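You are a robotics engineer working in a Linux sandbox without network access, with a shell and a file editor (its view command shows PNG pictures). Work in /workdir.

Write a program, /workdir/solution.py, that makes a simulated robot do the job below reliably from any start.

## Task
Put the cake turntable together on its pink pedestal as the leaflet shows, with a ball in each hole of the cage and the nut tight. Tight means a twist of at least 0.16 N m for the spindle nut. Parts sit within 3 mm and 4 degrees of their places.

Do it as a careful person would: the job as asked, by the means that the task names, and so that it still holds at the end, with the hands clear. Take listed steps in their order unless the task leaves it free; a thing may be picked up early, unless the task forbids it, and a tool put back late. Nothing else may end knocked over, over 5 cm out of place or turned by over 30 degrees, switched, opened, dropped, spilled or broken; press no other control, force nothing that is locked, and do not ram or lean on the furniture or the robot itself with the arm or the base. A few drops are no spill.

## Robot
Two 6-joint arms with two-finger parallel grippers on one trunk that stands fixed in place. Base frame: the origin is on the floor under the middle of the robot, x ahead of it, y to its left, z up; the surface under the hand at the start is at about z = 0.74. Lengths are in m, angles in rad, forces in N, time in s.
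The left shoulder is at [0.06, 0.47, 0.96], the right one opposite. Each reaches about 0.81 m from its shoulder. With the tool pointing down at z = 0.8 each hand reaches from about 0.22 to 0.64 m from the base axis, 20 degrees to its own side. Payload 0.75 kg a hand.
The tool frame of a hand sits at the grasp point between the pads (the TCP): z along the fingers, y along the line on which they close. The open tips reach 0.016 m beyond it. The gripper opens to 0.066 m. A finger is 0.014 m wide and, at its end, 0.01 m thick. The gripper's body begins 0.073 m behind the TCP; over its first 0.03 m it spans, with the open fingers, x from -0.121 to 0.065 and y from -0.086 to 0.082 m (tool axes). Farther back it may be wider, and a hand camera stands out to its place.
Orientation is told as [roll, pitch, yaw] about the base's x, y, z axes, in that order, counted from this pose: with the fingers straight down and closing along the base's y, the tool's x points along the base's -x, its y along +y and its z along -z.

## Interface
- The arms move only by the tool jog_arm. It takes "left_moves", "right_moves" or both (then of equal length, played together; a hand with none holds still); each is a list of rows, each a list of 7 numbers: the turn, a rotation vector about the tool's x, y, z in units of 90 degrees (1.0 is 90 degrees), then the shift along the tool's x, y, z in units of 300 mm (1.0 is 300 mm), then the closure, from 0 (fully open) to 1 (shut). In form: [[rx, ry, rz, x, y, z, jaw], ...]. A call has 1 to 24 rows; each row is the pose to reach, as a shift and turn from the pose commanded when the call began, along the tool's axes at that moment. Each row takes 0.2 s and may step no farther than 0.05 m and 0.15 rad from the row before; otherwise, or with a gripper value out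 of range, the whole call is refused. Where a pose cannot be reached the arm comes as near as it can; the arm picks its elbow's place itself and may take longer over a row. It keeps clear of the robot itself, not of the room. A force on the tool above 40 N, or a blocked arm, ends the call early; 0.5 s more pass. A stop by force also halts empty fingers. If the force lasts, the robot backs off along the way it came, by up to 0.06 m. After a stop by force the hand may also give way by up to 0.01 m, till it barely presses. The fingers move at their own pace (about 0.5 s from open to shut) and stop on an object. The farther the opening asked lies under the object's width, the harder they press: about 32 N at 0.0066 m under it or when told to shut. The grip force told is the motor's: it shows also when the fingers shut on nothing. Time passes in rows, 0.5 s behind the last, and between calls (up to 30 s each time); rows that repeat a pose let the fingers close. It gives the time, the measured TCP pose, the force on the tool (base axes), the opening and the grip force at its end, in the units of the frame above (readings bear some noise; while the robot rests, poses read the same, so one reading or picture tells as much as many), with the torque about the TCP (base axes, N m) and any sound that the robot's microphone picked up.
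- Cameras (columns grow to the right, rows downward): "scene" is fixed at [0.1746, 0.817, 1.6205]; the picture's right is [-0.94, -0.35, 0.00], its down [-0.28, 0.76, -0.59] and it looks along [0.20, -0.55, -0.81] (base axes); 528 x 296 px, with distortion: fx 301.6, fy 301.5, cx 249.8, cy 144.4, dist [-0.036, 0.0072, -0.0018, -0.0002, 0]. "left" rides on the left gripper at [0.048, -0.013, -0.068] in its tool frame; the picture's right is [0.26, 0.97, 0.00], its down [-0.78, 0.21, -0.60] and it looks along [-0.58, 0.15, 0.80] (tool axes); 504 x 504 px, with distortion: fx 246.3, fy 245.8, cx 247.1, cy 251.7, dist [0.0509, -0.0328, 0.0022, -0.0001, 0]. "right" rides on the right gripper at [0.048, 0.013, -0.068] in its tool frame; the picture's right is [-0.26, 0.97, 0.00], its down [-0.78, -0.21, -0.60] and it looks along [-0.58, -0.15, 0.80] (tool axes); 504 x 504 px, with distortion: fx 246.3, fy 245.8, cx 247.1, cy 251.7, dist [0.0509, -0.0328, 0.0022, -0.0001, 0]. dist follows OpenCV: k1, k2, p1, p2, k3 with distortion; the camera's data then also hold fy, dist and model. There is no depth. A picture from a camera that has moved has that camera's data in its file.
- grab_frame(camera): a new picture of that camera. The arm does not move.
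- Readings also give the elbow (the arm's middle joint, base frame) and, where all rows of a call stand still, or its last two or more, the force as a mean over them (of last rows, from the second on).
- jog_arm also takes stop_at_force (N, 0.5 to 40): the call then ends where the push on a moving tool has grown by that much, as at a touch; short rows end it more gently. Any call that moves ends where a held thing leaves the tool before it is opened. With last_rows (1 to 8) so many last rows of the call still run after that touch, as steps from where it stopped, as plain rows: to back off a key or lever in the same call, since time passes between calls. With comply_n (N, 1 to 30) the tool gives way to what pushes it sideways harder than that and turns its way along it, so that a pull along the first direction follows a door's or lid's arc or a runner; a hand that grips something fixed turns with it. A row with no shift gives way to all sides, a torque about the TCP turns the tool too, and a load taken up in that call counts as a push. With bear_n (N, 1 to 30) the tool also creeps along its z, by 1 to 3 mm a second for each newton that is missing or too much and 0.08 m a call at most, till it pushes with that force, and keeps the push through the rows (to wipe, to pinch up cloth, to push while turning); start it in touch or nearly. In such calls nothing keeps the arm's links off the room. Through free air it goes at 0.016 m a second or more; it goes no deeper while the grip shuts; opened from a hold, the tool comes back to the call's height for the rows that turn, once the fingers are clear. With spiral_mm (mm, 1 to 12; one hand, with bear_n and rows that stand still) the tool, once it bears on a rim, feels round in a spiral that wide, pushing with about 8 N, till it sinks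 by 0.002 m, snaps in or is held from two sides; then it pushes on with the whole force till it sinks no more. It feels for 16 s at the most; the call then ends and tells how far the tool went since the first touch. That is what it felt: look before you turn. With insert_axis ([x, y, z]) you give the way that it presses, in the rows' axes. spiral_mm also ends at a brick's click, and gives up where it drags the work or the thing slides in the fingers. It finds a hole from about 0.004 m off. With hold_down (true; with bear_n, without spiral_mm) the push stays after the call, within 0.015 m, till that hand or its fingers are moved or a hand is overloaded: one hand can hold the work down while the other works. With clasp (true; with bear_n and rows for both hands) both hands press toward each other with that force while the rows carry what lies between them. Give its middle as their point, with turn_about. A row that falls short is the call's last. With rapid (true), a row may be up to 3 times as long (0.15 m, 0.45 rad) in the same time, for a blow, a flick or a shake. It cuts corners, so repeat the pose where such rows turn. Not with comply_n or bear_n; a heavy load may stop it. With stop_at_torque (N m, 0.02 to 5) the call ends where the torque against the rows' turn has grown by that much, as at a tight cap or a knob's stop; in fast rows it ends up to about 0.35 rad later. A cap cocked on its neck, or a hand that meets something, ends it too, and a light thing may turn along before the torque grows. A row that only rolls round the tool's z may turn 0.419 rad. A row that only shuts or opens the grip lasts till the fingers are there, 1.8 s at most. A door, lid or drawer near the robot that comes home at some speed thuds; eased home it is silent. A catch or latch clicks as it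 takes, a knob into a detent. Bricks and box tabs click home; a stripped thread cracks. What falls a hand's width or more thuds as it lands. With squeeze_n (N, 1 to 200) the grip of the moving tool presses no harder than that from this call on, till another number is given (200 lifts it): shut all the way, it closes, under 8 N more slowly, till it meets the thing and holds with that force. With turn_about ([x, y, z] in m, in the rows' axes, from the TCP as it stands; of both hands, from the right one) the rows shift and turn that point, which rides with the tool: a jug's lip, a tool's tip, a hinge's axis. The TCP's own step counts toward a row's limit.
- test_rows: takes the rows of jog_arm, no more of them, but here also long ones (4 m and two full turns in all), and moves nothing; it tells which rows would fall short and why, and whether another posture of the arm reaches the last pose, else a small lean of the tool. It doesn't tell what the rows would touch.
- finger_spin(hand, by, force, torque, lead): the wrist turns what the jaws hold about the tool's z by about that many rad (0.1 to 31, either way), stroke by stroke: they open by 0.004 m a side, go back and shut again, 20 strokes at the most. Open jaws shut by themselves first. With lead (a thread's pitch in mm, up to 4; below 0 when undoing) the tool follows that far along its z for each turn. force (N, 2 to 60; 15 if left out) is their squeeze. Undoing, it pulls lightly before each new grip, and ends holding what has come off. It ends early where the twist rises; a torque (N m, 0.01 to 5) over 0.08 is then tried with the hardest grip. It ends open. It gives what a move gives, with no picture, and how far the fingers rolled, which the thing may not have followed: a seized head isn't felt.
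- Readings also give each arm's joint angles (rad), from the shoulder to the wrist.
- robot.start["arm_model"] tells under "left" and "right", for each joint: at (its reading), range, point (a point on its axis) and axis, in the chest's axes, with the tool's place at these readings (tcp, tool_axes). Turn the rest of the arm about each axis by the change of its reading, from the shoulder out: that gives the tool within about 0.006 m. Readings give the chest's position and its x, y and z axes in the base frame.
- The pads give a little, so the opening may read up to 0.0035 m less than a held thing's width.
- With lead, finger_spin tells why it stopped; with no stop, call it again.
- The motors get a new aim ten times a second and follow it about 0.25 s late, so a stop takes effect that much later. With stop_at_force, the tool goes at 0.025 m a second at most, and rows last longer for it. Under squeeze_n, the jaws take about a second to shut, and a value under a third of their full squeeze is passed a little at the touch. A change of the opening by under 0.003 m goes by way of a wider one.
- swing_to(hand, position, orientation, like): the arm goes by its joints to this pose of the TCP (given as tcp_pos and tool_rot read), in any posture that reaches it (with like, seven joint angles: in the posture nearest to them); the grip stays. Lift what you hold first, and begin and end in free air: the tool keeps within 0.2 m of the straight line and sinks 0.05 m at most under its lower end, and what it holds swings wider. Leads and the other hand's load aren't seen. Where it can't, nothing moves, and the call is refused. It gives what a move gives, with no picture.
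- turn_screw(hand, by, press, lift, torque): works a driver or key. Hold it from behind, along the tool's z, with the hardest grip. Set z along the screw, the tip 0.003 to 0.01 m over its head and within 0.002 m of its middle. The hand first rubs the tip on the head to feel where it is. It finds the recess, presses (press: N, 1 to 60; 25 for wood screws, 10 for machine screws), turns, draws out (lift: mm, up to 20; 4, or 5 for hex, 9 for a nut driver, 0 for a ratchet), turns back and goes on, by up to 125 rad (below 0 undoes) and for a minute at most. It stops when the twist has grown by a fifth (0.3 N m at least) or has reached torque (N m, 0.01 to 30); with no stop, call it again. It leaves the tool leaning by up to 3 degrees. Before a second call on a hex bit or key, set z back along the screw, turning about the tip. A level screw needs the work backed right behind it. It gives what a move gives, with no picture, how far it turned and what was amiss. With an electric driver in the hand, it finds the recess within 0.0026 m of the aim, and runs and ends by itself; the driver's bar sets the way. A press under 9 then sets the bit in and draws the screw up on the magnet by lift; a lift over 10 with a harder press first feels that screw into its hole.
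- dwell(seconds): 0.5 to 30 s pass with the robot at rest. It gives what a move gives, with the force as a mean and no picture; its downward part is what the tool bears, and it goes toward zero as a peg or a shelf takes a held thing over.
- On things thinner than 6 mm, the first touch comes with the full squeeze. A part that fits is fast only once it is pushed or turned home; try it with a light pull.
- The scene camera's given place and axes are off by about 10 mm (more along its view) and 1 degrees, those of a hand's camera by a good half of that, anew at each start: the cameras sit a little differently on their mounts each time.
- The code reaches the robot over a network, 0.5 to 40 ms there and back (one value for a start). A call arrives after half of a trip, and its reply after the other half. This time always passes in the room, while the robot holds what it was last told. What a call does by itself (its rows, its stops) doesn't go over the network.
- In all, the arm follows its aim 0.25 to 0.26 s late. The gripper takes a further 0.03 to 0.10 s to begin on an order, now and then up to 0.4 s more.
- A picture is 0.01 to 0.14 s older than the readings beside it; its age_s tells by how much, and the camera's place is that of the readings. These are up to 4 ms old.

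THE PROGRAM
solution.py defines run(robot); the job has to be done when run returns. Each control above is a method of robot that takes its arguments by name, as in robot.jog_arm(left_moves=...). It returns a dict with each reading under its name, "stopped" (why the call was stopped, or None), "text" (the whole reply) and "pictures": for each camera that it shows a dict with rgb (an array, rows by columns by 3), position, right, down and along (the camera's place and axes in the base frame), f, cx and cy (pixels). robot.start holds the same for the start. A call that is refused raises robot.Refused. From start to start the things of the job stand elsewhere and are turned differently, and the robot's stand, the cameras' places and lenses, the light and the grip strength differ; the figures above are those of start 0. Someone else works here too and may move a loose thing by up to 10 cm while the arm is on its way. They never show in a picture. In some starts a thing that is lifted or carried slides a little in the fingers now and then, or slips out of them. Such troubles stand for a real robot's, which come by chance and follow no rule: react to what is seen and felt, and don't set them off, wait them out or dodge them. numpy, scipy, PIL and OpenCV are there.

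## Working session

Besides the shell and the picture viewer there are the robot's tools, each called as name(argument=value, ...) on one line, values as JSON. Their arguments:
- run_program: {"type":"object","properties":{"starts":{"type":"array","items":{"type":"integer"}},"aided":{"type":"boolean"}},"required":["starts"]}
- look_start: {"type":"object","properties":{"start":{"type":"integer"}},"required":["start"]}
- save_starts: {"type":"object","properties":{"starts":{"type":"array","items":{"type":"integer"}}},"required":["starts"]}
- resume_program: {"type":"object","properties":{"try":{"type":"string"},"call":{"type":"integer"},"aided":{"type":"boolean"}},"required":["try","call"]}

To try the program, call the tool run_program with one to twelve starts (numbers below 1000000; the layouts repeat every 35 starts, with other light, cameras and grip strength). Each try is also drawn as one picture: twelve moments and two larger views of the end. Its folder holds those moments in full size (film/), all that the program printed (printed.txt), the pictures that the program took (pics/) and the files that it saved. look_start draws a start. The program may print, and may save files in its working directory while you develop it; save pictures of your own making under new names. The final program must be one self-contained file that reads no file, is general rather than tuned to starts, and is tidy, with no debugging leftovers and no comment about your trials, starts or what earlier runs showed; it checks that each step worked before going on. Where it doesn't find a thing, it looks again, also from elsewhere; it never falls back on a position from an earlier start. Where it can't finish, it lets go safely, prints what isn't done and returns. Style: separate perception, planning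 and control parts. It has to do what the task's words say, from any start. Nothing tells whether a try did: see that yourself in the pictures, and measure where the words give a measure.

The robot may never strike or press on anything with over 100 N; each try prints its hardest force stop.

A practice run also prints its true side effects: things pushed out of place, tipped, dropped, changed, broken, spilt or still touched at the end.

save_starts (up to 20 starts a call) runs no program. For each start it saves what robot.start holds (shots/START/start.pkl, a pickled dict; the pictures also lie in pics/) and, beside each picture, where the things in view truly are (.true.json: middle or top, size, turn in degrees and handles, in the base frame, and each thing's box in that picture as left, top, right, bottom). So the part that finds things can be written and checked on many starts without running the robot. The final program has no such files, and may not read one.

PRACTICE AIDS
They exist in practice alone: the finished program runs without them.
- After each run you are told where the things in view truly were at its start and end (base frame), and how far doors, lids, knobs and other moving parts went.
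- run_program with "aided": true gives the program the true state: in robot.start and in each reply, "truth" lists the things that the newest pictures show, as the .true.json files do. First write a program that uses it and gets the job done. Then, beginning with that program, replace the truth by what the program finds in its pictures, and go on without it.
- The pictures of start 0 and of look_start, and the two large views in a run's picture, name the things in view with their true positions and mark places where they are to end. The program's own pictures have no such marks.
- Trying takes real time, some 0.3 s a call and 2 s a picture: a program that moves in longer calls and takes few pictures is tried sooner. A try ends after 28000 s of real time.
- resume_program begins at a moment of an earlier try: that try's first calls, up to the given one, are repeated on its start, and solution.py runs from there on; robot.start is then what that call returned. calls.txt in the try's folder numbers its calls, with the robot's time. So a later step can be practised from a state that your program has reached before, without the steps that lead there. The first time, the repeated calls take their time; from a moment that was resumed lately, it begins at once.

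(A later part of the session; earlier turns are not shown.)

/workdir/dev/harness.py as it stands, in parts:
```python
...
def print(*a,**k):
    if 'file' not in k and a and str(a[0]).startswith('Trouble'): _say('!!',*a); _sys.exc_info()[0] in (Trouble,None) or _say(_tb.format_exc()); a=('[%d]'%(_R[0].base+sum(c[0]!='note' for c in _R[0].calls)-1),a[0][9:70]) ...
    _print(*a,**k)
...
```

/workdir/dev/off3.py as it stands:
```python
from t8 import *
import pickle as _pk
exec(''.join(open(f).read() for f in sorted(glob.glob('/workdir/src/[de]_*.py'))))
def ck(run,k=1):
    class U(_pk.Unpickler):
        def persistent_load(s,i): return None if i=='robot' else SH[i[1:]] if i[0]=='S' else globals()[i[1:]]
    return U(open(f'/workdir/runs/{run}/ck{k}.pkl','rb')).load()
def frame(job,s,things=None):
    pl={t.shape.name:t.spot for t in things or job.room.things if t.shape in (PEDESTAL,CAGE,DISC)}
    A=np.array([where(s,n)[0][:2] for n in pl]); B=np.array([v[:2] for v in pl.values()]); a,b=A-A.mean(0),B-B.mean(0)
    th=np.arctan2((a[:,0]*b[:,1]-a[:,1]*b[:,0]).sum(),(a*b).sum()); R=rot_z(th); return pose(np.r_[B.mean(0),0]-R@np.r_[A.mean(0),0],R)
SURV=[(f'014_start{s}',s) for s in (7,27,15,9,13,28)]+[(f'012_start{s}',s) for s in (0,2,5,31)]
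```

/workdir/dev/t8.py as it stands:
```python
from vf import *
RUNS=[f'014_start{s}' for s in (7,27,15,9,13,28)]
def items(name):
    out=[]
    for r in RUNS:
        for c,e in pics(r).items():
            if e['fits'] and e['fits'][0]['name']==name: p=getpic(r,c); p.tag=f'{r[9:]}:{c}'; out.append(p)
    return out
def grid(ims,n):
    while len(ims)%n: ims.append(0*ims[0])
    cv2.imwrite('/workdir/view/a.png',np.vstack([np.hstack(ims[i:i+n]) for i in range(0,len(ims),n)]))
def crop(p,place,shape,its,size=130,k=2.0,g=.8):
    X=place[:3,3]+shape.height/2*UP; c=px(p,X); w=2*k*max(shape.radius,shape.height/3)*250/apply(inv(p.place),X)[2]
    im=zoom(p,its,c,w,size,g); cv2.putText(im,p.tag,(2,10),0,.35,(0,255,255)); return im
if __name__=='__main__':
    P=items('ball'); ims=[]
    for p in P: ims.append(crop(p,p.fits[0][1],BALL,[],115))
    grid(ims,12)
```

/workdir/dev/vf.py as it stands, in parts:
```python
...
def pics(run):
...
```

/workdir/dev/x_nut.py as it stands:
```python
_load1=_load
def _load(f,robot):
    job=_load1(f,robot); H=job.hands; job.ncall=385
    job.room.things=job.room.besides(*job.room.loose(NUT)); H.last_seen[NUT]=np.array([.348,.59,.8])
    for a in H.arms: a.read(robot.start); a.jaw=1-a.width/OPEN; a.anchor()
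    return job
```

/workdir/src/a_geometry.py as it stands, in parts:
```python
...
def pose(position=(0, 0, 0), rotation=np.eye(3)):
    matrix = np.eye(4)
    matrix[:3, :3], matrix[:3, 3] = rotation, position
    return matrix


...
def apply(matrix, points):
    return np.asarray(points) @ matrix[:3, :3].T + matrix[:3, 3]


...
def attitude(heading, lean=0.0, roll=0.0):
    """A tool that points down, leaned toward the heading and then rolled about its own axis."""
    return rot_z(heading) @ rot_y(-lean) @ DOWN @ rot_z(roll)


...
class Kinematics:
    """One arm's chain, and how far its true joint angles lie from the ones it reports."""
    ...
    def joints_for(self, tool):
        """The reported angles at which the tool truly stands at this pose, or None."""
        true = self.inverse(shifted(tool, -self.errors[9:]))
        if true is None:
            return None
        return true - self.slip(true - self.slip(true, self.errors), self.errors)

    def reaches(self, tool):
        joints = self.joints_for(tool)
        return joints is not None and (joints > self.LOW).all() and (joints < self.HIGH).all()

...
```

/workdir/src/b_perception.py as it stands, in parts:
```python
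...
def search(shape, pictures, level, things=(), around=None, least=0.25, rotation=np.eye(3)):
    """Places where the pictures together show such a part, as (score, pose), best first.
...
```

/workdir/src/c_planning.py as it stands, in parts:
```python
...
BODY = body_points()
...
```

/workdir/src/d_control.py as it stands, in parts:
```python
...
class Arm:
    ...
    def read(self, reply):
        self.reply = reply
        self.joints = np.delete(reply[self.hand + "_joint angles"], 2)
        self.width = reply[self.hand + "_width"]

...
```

```bash
cd /workdir && cut -c1-150 runs/038_start224/dev.txt | head -48; awk '$1<830' runs/038_start224/dev.txt | grep -A3 -B1 "jaw 0 " | grep -v "^--" | cut -c1-120 | tail -30; awk '$1<830' runs/038_start224/dev.txt | grep "roll" | awk '{printf "%s ", ($3=="2.700" ? "\n" : $7)}'
```

```text
387 STEP 12 starting the nut
388   l move [326.9, 611.9, 947.3] lean 0.18 miss [0.3, -0.2, 1.8] w 43.7 
390   l move [348.0, 590.0, 950.0] lean 0.00 miss [-0.6, 0.1, -1.3] w 43.7 
392   l move [348.7, 559.6, 947.3] lean 0.18 miss [0.8, 0.4, 3.0] w 43.7 
394   l move [333.0, 532.1, 817.2] lean 0.00 miss [-0.2, 1.4, 0.4] w 43.7 
395   fit nut [332.1, 532.1, 744.0] moved [-0.4, -0.3, 0.0] tilt [-1.5, -0.6] 0.729 35
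396   l move [332.1, 532.1, 787.2] lean 0.00 miss [-1.0, 0.5, -2.7] w 43.7 
397   fit nut [331.8, 532.1, 743.6] moved [-0.2, -0.3, -0.5] tilt [-2.2, -0.1] 0.729 35
398   l move [331.8, 532.1, 770.1] lean 0.00 miss [-0.8, -0.2, -0.3] w 43.7 
399   l move [331.8, 532.1, 761.8] lean 0.00 miss [-1.2, -0.7, -0.1] w 43.7 
400   l jaw 0 w 26.5 33.3 
401   l move [331.8, 532.1, 801.8] lean 0.00 miss [1.0, -0.3, 2.0] w 26.5 
403   l move [398.2, 291.9, 897.9] lean 0.00 miss [-1.2, 0.4, -1.1] w 26.5 
404   fit nut [395.8, 295.0, 878.1] moved [-0.4, 1.1, 0.6] tilt [5.1, 15.6] 0.611 22
404   held nut [-2.5, -0.3, 17.6] [-14.0, -7.0, -999.9] at [395.8, 295.0, 878.1] [5.1, 15.6]
404   fit turntable [398.5, 292.9, 740.9] moved [1.1, -0.1, 0.1] tilt [-0.6, -10.4] 0.892 83
405   l move [399.7, 289.6, 879.5] lean 0.00 miss [0.3, -0.1, -0.2] w 26.5 
406   fit nut [399.0, 291.0, 861.2] moved [-0.3, -0.0, -0.4] tilt [2.1, 33.6] 0.629 22
406   held nut [-2.6, -0.1, 18.0] [-21.7, -18.5, -999.6] at [399.0, 291.0, 861.2] [2.1, 33.6]
406   fit turntable [398.4, 292.9, 741.0] moved [-0.0, 0.9, 0.1] tilt [-0.4, -8.6] 0.924 85
407   l move [399.8, 289.7, 873.0] lean 0.00 miss [-0.4, -0.8, -0.9] w 26.5 
408   l move [399.8, 289.7, 870.0] lean 0.00 miss [-0.8, -0.2, -0.4] w 26.5 
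409   l move [399.8, 289.7, 863.2] lean 0.00 miss [0.8, -1.0, 3.7] w 26.4 
410   l move [399.8, 289.7, 882.0] lean 0.00 miss [-1.5, 2.0, 0.7] w 26.3 
411   fit nut [397.2, 293.0, 863.4] moved [-0.1, -0.1, -1.3] tilt [-6.5, 33.9] 0.514 18
411   held nut [-2.6, 0.0, 19.3] [-36.0, -14.3, -999.2] at [397.2, 293.0, 863.4] [-6.5, 33.9]
411   fit turntable [398.5, 292.5, 741.2] moved [0.2, 0.5, 0.2] tilt [-0.4, -6.4] 0.83 73
412   l move [400.2, 289.6, 874.4] lean 0.00 miss [-0.2, 0.7, -1.2] w 26.3 
413   l move [400.2, 289.6, 871.4] lean 0.00 miss [0.6, 0.3, 0.7] w 26.3 
414   l move [400.2, 289.6, 864.6] lean 0.00 miss [1.7, -0.8, 4.2] w 26.3 
415   l move [400.2, 289.6, 883.4] lean 0.00 miss [0.0, -0.3, 0.9] w 26.3 
416   fit nut [398.4, 291.6, 864.5] moved [-0.0, 0.5, 0.2] tilt [-34.7, 9.8] 0.703 26
416   held nut [-3.0, -0.2, 19.1] [-27.3, 22.3, -999.4] at [398.4, 291.6, 864.5] [-34.7, 9.8]
416   fit turntable [398.4, 293.0, 741.3] moved [-0.1, 1.1, 0.1] tilt [1.6, -9.9] 0.945 86
417   l move [401.4, 289.5, 874.4] lean 0.00 miss [1.1, 0.3, 0.8] w 26.3 
418   l move [401.4, 289.5, 871.4] lean 0.00 miss [1.2, 0.3, 0.2] w 26.3 
419   l move [401.4, 289.5, 887.4] lean 0.00 miss [-2.6, 0.6, -1.4] w 26.3 
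420   l move [401.4, 289.5, 877.4] lean 0.00 miss [-1.5, -0.0, -1.4] w 26.3 
421   l move [401.4, 289.5, 871.4] lean 0.00 miss [-0.3, -0.3, -1.1] w 26.3 
422   l move [401.4, 289.5, 864.6] lean 0.00 miss [-1.4, 0.9, 0.4] w 26.3 
423   nudge [-0.0, -0.0, -5.0] [399.7, 290.6, 859.1]
424   roll 2.395 -> 2.395 wind 0.05 -0.01 [399.6, 290.4, 858.3] w 26.3 
425   roll 2.125 -> 2.131 wind 0.09 0.04 [398.7, 290.2, 857.8] w 26.3 
426   roll 1.887 -> 1.894 wind 0.10 0.0 [398.4, 290.2, 857.8] w 26.3 
427   roll 1.657 -> 1.660 wind 0.07 0.03 [397.9, 290.0, 857.6] w 26.3 
428   roll 1.402 -> 1.400 wind 0.04 0.01 [397.4, 289.9, 857.6] w 26.3 
429   roll 1.132 -> 1.127 wind 0.02 0.0 [397.1, 291.0, 857.6] w 26.3 
430   roll 0.862 -> 0.864 wind 0.07 0.11 [396.9, 291.1, 857.6] w 26.3 
641   roll 2.700 -> 2.688 wind -0.10 -0.04 [399.2, 291.6, 857.8] w 44.5 
642   l jaw 0 w 26.7 32.2 
643   nudge [-0.0, -0.0, -5.0] [399.5, 291.5, 857.4]
644   roll 2.429 -> 2.440 wind 0.07 0.08 [399.6, 291.0, 857.3] w 26.7 
645   roll 2.168 -> 2.178 wind 0.06 0.05 [399.6, 291.0, 857.3] w 26.7 
674   roll 2.700 -> 2.697 wind -0.04 -0.05 [399.4, 291.4, 857.1] w 44.3 
675   l jaw 0 w 27.0 33.3 
676   nudge [-0.0, -0.0, -5.0] [399.6, 291.3, 856.6]
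677   roll 2.429 -> 2.445 wind 0.10 0.11 [399.6, 291.4, 856.6] w 26.9 
678   roll 2.199 -> 2.215 wind 0.11 0.1 [399.5, 291.0, 856.6] w 26.9 
704   roll 2.700 -> 2.695 wind -0.05 -0.04 [400.0, 291.2, 856.4] w 44.3 
705   l jaw 0 w 26.5 32.9 
706   nudge [-0.0, -0.0, -5.0] [400.0, 291.2, 855.9]
707   roll 2.429 -> 2.447 wind 0.12 0.14 [400.0, 291.2, 855.9] w 26.5 
708   roll 2.212 -> 2.227 wind 0.10 0.11 [400.0, 290.4, 855.9] w 26.8 
733   roll 2.700 -> 2.695 wind -0.05 0.02 [400.1, 291.1, 855.9] w 44.2 
734   l jaw 0 w 26.8 33.0 
735   nudge [-0.0, -0.0, -5.0] [401.0, 290.3, 855.9]
736   roll 2.429 -> 2.443 wind 0.09 0.09 [401.0, 290.2, 855.9] w 26.8 
737   roll 2.187 -> 2.199 wind 0.08 0.06 [400.1, 289.8, 855.1] w 26.8 
762   roll 2.700 -> 2.693 wind -0.07 0.01 [399.6, 291.8, 855.1] w 44.2 
763   l jaw 0 w 26.6 32.4 
764   nudge [-0.0, -0.0, -5.0] [399.9, 291.6, 855.1]
765   roll 2.429 -> 2.435 wind 0.03 -0.04 [400.3, 291.0, 854.9] w 26.6 
766   roll 2.159 -> 2.169 wind 0.06 0.14 [399.9, 290.5, 854.4] w 26.4 
794   roll 2.700 -> 2.695 wind -0.05 0.01 [399.5, 291.4, 856.1] w 44.3 
795   l jaw 0 w 26.9 33.1 
796   nudge [-0.0, -0.0, -5.0] [400.0, 291.6, 856.1]
797   roll 2.429 -> 2.433 wind 0.01 -0.03 [400.2, 291.5, 856.1] w 26.8 
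798   roll 2.159 -> 2.169 wind 0.06 -0.01 [400.7, 290.8, 856.1] w 26.8 
0.05 0.09 0.10 0.07 0.04 0.02 0.07 0.04 0.07 0.07 0.09 0.08 0.06 0.04 0.06 0.09 0.04 0.07 0.04 0.02 0.04 0.04 
 0.10 0.07 0.11 0.05 0.10 0.10 0.08 0.11 0.08 0.08 0.08 0.05 0.05 0.09 0.05 0.08 0.10 0.10 0.08 0.06 0.08 0.04 -0.03 
 0.00 
 0.03 0.11 0.10 0.06 0.07 0.10 0.06 0.06 0.09 0.02 0.09 0.05 0.12 0.06 0.01 0.10 0.03 0.05 0.05 0.10 0.08 0.02 -0.03 
 0.09 0.08 0.09 0.08 0.08 0.08 0.06 0.01 0.08 0.10 0.04 0.10 0.07 0.08 0.02 0.11 0.09 0.05 0.05 0.04 0.06 0.06 -0.04 
 0.09 0.06 0.06 0.03 0.06 0.02 0.13 0.10 0.04 0.10 0.08 0.09 0.08 0.11 0.04 0.14 0.03 0.08 0.04 0.07 0.02 0.02 -0.01 
 0.08 0.05 0.08 0.07 0.09 0.11 0.06 0.09 0.08 0.05 0.10 0.12 0.13 0.07 0.11 0.04 0.06 0.11 0.02 0.09 0.10 0.08 -0.07 
 0.09 0.08 0.08 0.06 0.08 0.11 0.07 0.11 0.02 0.09 0.10 0.08 0.07 0.02 0.06 0.14 0.12 0.06 0.13 0.11 0.07 0.06 -0.05 
 0.07 0.06 0.10 0.08 0.10 0.06 0.09 -0.04 0.06 0.07 0.08 0.09 0.08 0.08 0.08 0.12 0.06 0.10 0.12 0.02 0.06 0.02 -0.03 
 0.08 
 0.10 0.11 0.09 0.09 0.08 0.08 0.04 -0.01 0.06 0.10 0.05 0.13 0.10 0.11 0.13 0.03 0.06 0.09 0.06 0.03 0.03 0.05 -0.08 
 0.12 0.10 0.09 0.09 0.10 0.08 0.02 0.06 0.01 0.05 0.00 0.03 0.01 0.09 0.06 0.03 -0.01 0.03 0.07 0.04 0.05 -0.03 
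 0.09 0.08 0.13 0.08 0.05 0.11 0.04 0.10 0.06 0.06 -0.00 0.07 0.02 0.05 0.05 0.02 -0.01 0.00 -0.02 0.08 0.00 -0.04 
 0.03 0.06 0.08 -0.01 0.07 0.02 0.10 0.01 0.03 0.04 0.02 0.01 0.04 0.04 0.01 -0.02 0.01 0.01 -0.01 0.07 0.02 -0.01 
 0.04 
 0.01 0.06 0.06 0.04 0.01 0.04 0.01 0.01 -0.00 0.02 -0.01 0.05 -0.02 0.04 0.04 0.01 0.07 0.04 0.01 0.09 0.04 -0.04 
 
```

```bash
cd /workdir/dev && export OMP_NUM_THREADS=1 OPENBLAS_NUM_THREADS=1 && grep -n "roll\|nudge" ../runs/037_start229/dev.txt | head -6 | cut -c1-120; grep -B4 -m1 nudge ../runs/037_start229/dev.txt | cut -c1-120;  awk '$1>440 && $1<470' ../runs/038_start224/dev.txt | grep -v roll | cut -c1-150; head -3 ../runs/038_start224/dev.txt; python3 - <<'EOF'
import vf
print(list(vf.pics('038_start224'))[:14])
EOF
SZ=400 NC=3 python3 vf.py 037_start224:358:130:-0.8 037_start224:360:130:-0.8 037_start224:367:160:-0.8 038_start224:395:130:-0.8 038_start224:397:130:-0.8 038_start224:404:160:-0.8
```

```text
434:346   nudge [-0.0, -0.0, -5.0] [455.6, 244.8, 867.7]
435:347   roll 2.467 -> 2.473 wind 0.06 0.02 [455.4, 244.5, 867.7] w 26.3 
436:348   roll 2.202 -> 2.213 wind 0.10 0.02 [455.1, 244.7, 866.9] w 26.5 
437:349   roll 1.965 -> 1.974 wind 0.08 0.05 [455.2, 244.6, 866.3] w 26.3 
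438:350   roll 1.715 -> 1.724 wind 0.08 0.07 [455.3, 244.6, 866.8] w 26.3 
439:351   roll 1.464 -> 1.471 wind 0.07 0.05 [454.7, 244.9, 866.3] w 26.3 
342   fit turntable [455.5, 245.7, 741.5] moved [0.2, 0.3, -0.2] tilt [-1.6, -0.3] 0.872 95
343   l move [455.2, 245.8, 875.4] lean 0.00 miss [-0.1, -0.2, -0.8] w 26.3 
344   l move [455.2, 245.8, 872.4] lean 0.00 miss [-0.6, 0.1, -1.9] w 26.3 
345   l move [455.2, 245.8, 865.6] lean 0.00 miss [0.1, -0.8, 2.1] w 26.3 
346   nudge [-0.0, -0.0, -5.0] [455.6, 244.8, 867.7]
446   nudge [0.0, 0.0, 4.0] [399.7, 292.2, 857.6]
447   fit nut [397.1, 293.0, 837.5] moved [0.0, 0.3, -0.6] tilt [-52.2, -32.8] 0.528 19
447   held nut [-3.0, -0.5, 19.7] [-61.4, 29.6, -997.7] at [397.1, 293.0, 837.5] [-52.2, -32.8]
447   fit turntable [398.4, 292.4, 741.1] moved [-0.2, 0.4, -0.2] tilt [-1.3, -2.5] 0.928 64
448   l jaw 0.044 w 44.4 0.0 
449   l move [401.4, 289.5, 908.6] lean 0.00 miss [-1.3, 0.4, 0.9] w 44.4 
450   fit turntable [398.5, 292.3, 741.1] moved [0.2, 0.1, -0.1] tilt [0.8, -0.8] 0.965 110
450   fit nut [398.8, 293.2, 841.9] moved [0.2, 1.0, -3.6] tilt [-4.9, -2.2] 0.604 29
450 cpu 4.479
450 STEP 13 tightening the nut
451   l move [398.6, 292.2, 888.7] lean 0.00 miss [0.8, -0.7, 0.3] w 44.4 
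452   fit turntable [398.7, 292.4, 741.0] moved [0.1, 0.2, -0.1] tilt [-0.9, -1.4] 0.96 97
453   l move [398.6, 292.3, 877.6] lean 0.00 miss [-0.5, -0.1, -1.8] w 44.4 
454   l move [398.6, 292.3, 869.6] lean 0.00 miss [-0.2, -0.3, 0.9] w 44.4 
455   l move [398.6, 292.3, 865.6] lean 0.00 miss [0.2, -0.1, -0.3] w 44.4 
456   fit turntable [398.6, 292.6, 740.8] moved [-0.0, 0.3, -0.2] tilt [-0.9, -2.0] 0.952 80
457   nudge [-0.2, 0.1, -1.5] [399.0, 292.1, 864.2]
459   l jaw 0 w 27.1 33.2 
460   nudge [-0.0, -0.0, -5.0] [398.3, 292.4, 861.5]
387 STEP 12 starting the nut
388   l move [326.9, 611.9, 947.3] lean 0.18 miss [0.3, -0.2, 1.8] w 43.7 
390   l move [348.0, 590.0, 950.0] lean 0.00 miss [-0.6, 0.1, -1.3] w 43.7 
[391, 393, 395, 397, 399, 406, 408, 413, 418, 449, 452, 454, 458, 488]Traceback (most recent call last):
  File "/workdir/dev/vf.py", line 29, in <module>
    a=a.split(':'); p=getpic(a[0],int(a[1])); w=float(a[2]) if len(a)>2 else 504; g=float(a[3]) if len(a)>3 else .8
                      ~~~~~~^^^^^^^^^^^^^^^^
  File "/workdir/dev/vf.py", line 20, in getpic
    O=pics(run); e=O[call]; h=e['hand']; s=-1 if h=='left' else 1
                   ~^^^^^^
KeyError: 404
```

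View /workdir/view/a.png

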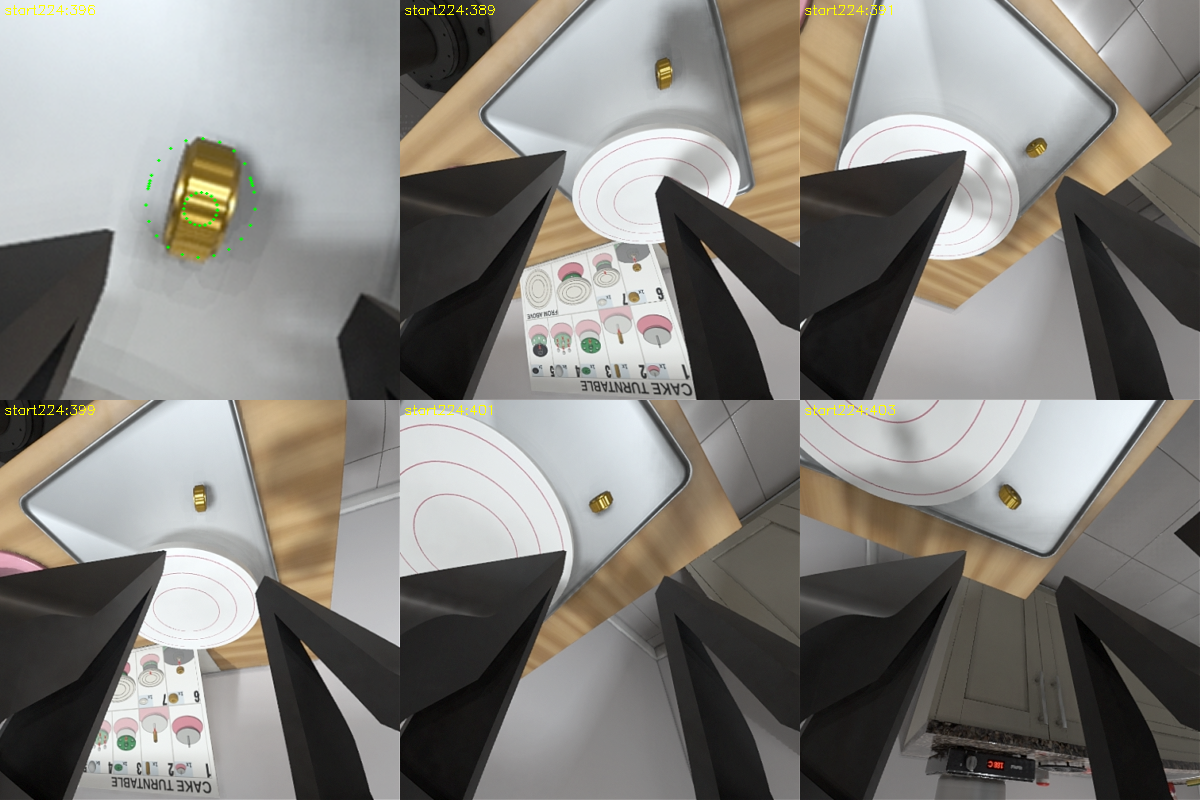

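```bash
cd /workdir/dev && export OMP_NUM_THREADS=1 OPENBLAS_NUM_THREADS=1 && SZ=400 NC=3 python3 vf.py 037_start224:358:110:-0.8 037_start224:360:130:-0.8 037_start224:367:160:-0.8 038_start224:397:110:-0.8 038_start224:399:130:-0.8 038_start224:406:160:-0.8 038_start224:449:160:-0.8 038_start224:452:130:-0.8 037_start224:396:110:-0.8
```

```text
(no output)
```

View /workdir/view/a.png

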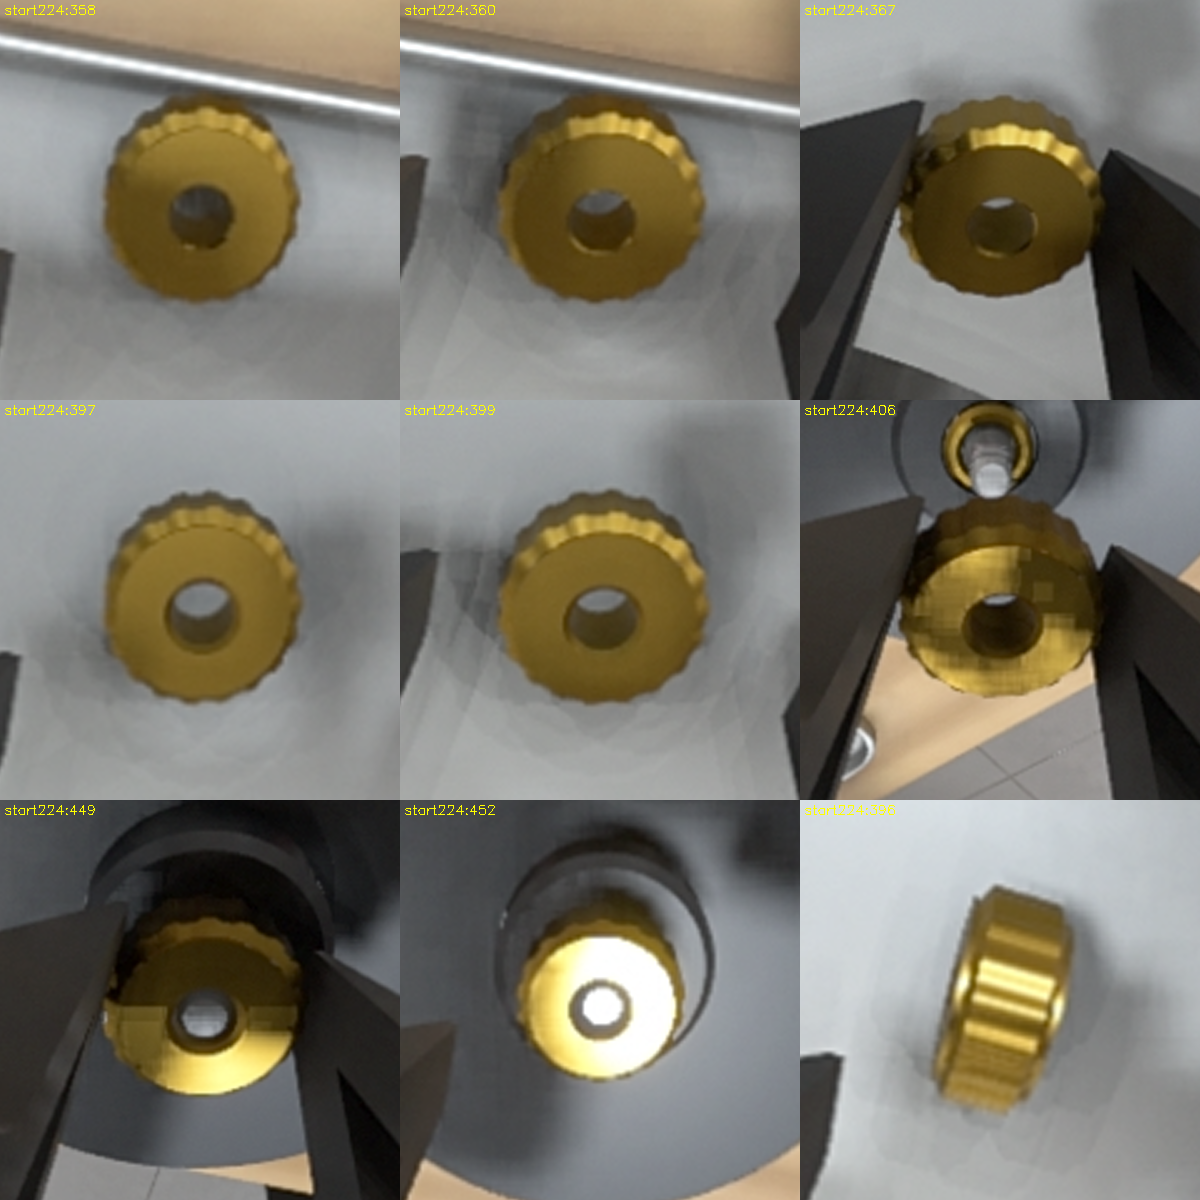

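```bash
cd /workdir; python3 - <<'EOF'
import glob,re
for d in sorted(glob.glob('runs/03[578]_start*')):
    L=open(d+'/dev.txt').read().split('\n')
    for i,l in enumerate(L):
        if 'nudge [0.0, 0.0, 4.0]' in l:
            s='\n'.join(L[i:i+4]); m=re.search(r'held nut .* at (\[.*?\])',s); t=re.search(r'fit turntable (\[.*?\])',s)
            if m and t: print(d[-3:],'%.1f'%(eval(m[1])[2]-eval(t[1])[2]-104.45),end='; ')
            break
EOF
cd dev; cat > t65.py <<'EOF'
from off3 import *
L,R=Kinematics([.06,.47,.96],-1),Kinematics([.06,-.47,.96],1)
for x in (.36,.42,.48):
  for z in (.97,1.0):
    for ch,h in ((L,-np.pi/2),(R,np.pi/2)):
        for roll in (0,np.pi/2,np.pi,-np.pi/2):
            o=[]
            for back in (0.017,.12):
                t=pose([x,0,z],attitude(h,np.pi/2,roll))@pose([0,0,-back]); o.append((ch.reaches(t),ch.joints_for(t).round(2)))
            print(x,z,ch.sign,round(roll,1),*o,apply(t,BODY)[:,2].min().round(3))
EOF
python3 t65.py | grep "^0.42 0.97" | sed 's/np.True_/T/g;s/array//g'
```

```text
210 -1.7; 211 -2.2; 212 -2.3; 213 -2.7; 214 -2.3; 215 -1.5; 216 -2.5; 217 -2.0; 218 -1.7; 220 -2.3; 221 -1.7; 223 -2.0; 225 -2.1; 226 -1.3; 227 -2.1; 228 -2.2; 229 -1.2; 230 0.9; 231 -1.5; 232 -2.0; 233 -2.3; 224 -8.1; 0.42 0.97 -1 0 (T, ([ 0.61,  0.6 ,  1.71,  2.02,  1.13, -2.41])) (T, ([ 0.4 ,  0.49,  1.94,  1.88,  1.32, -2.47])) 0.905
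0.42 0.97 -1 1.6 (T, ([0.61, 0.6 , 1.71, 2.02, 1.13, 2.3 ])) (T, ([0.4 , 0.49, 1.94, 1.88, 1.32, 2.25])) 0.884
0.42 0.97 -1 3.1 (T, ([0.61, 0.6 , 1.71, 2.02, 1.13, 0.73])) (T, ([0.4 , 0.49, 1.94, 1.88, 1.32, 0.67])) 0.849
0.42 0.97 -1 -1.6 (T, ([ 0.61,  0.6 ,  1.71,  2.02,  1.13, -0.84])) (T, ([ 0.4 ,  0.49,  1.94,  1.88,  1.32, -0.9 ])) 0.884
0.42 0.97 1 0 (T, ([ 0.61,  0.6 ,  1.71,  2.02,  1.13, -2.41])) (T, ([ 0.4 ,  0.49,  1.94,  1.88,  1.32, -2.47])) 0.905
0.42 0.97 1 1.6 (T, ([ 0.61,  0.6 ,  1.71,  2.02,  1.13, -0.84])) (T, ([ 0.4 ,  0.49,  1.94,  1.88,  1.32, -0.9 ])) 0.884
0.42 0.97 1 3.1 (T, ([0.61, 0.6 , 1.71, 2.02, 1.13, 0.73])) (T, ([0.4 , 0.49, 1.94, 1.88, 1.32, 0.67])) 0.849
0.42 0.97 1 -1.6 (T, ([0.61, 0.6 , 1.71, 2.02, 1.13, 2.3 ])) (T, ([0.4 , 0.49, 1.94, 1.88, 1.32, 2.25])) 0.884
```

```bash
cd /workdir; wc -l src/*.py; ls dev runs | tail -80
```

```text
   149 src/a_geometry.py
   747 src/b_perception.py
   367 src/c_planning.py
   667 src/d_control.py
   164 src/e_job.py
  2094 total
024_start61
024_start68
025_start42
026_start100
026_start103
026_start38
026_start75
026_start77
026_start81
026_start82
026_start90
026_start91
026_start92
026_start94
026_start96
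027_start110
027_start125
027_start131
027_start138
027_start36
027_start37
027_start39
027_start41
027_start43
027_start45
027_start48
027_start59
028_start39
029_start140
029_start154
029_start155
029_start156
029_start157
029_start158
029_start159
029_start163
029_start165
029_start167
029_start168
029_start169
030_start154
031_start171
031_start172
031_start174
031_start176
031_start177
031_start179
031_start189
031_start191
031_start192
031_start199
032_start179
033_start176
034_start176
035_start210
035_start211
035_start212
035_start213
035_start214
035_start215
035_start216
035_start217
035_start218
035_start219
035_start220
035_start221
036_start220
037_start222
037_start223
037_start224
037_start225
037_start226
037_start227
037_start228
037_start229
037_start230
037_start231
037_start232
037_start233
038_start224
```

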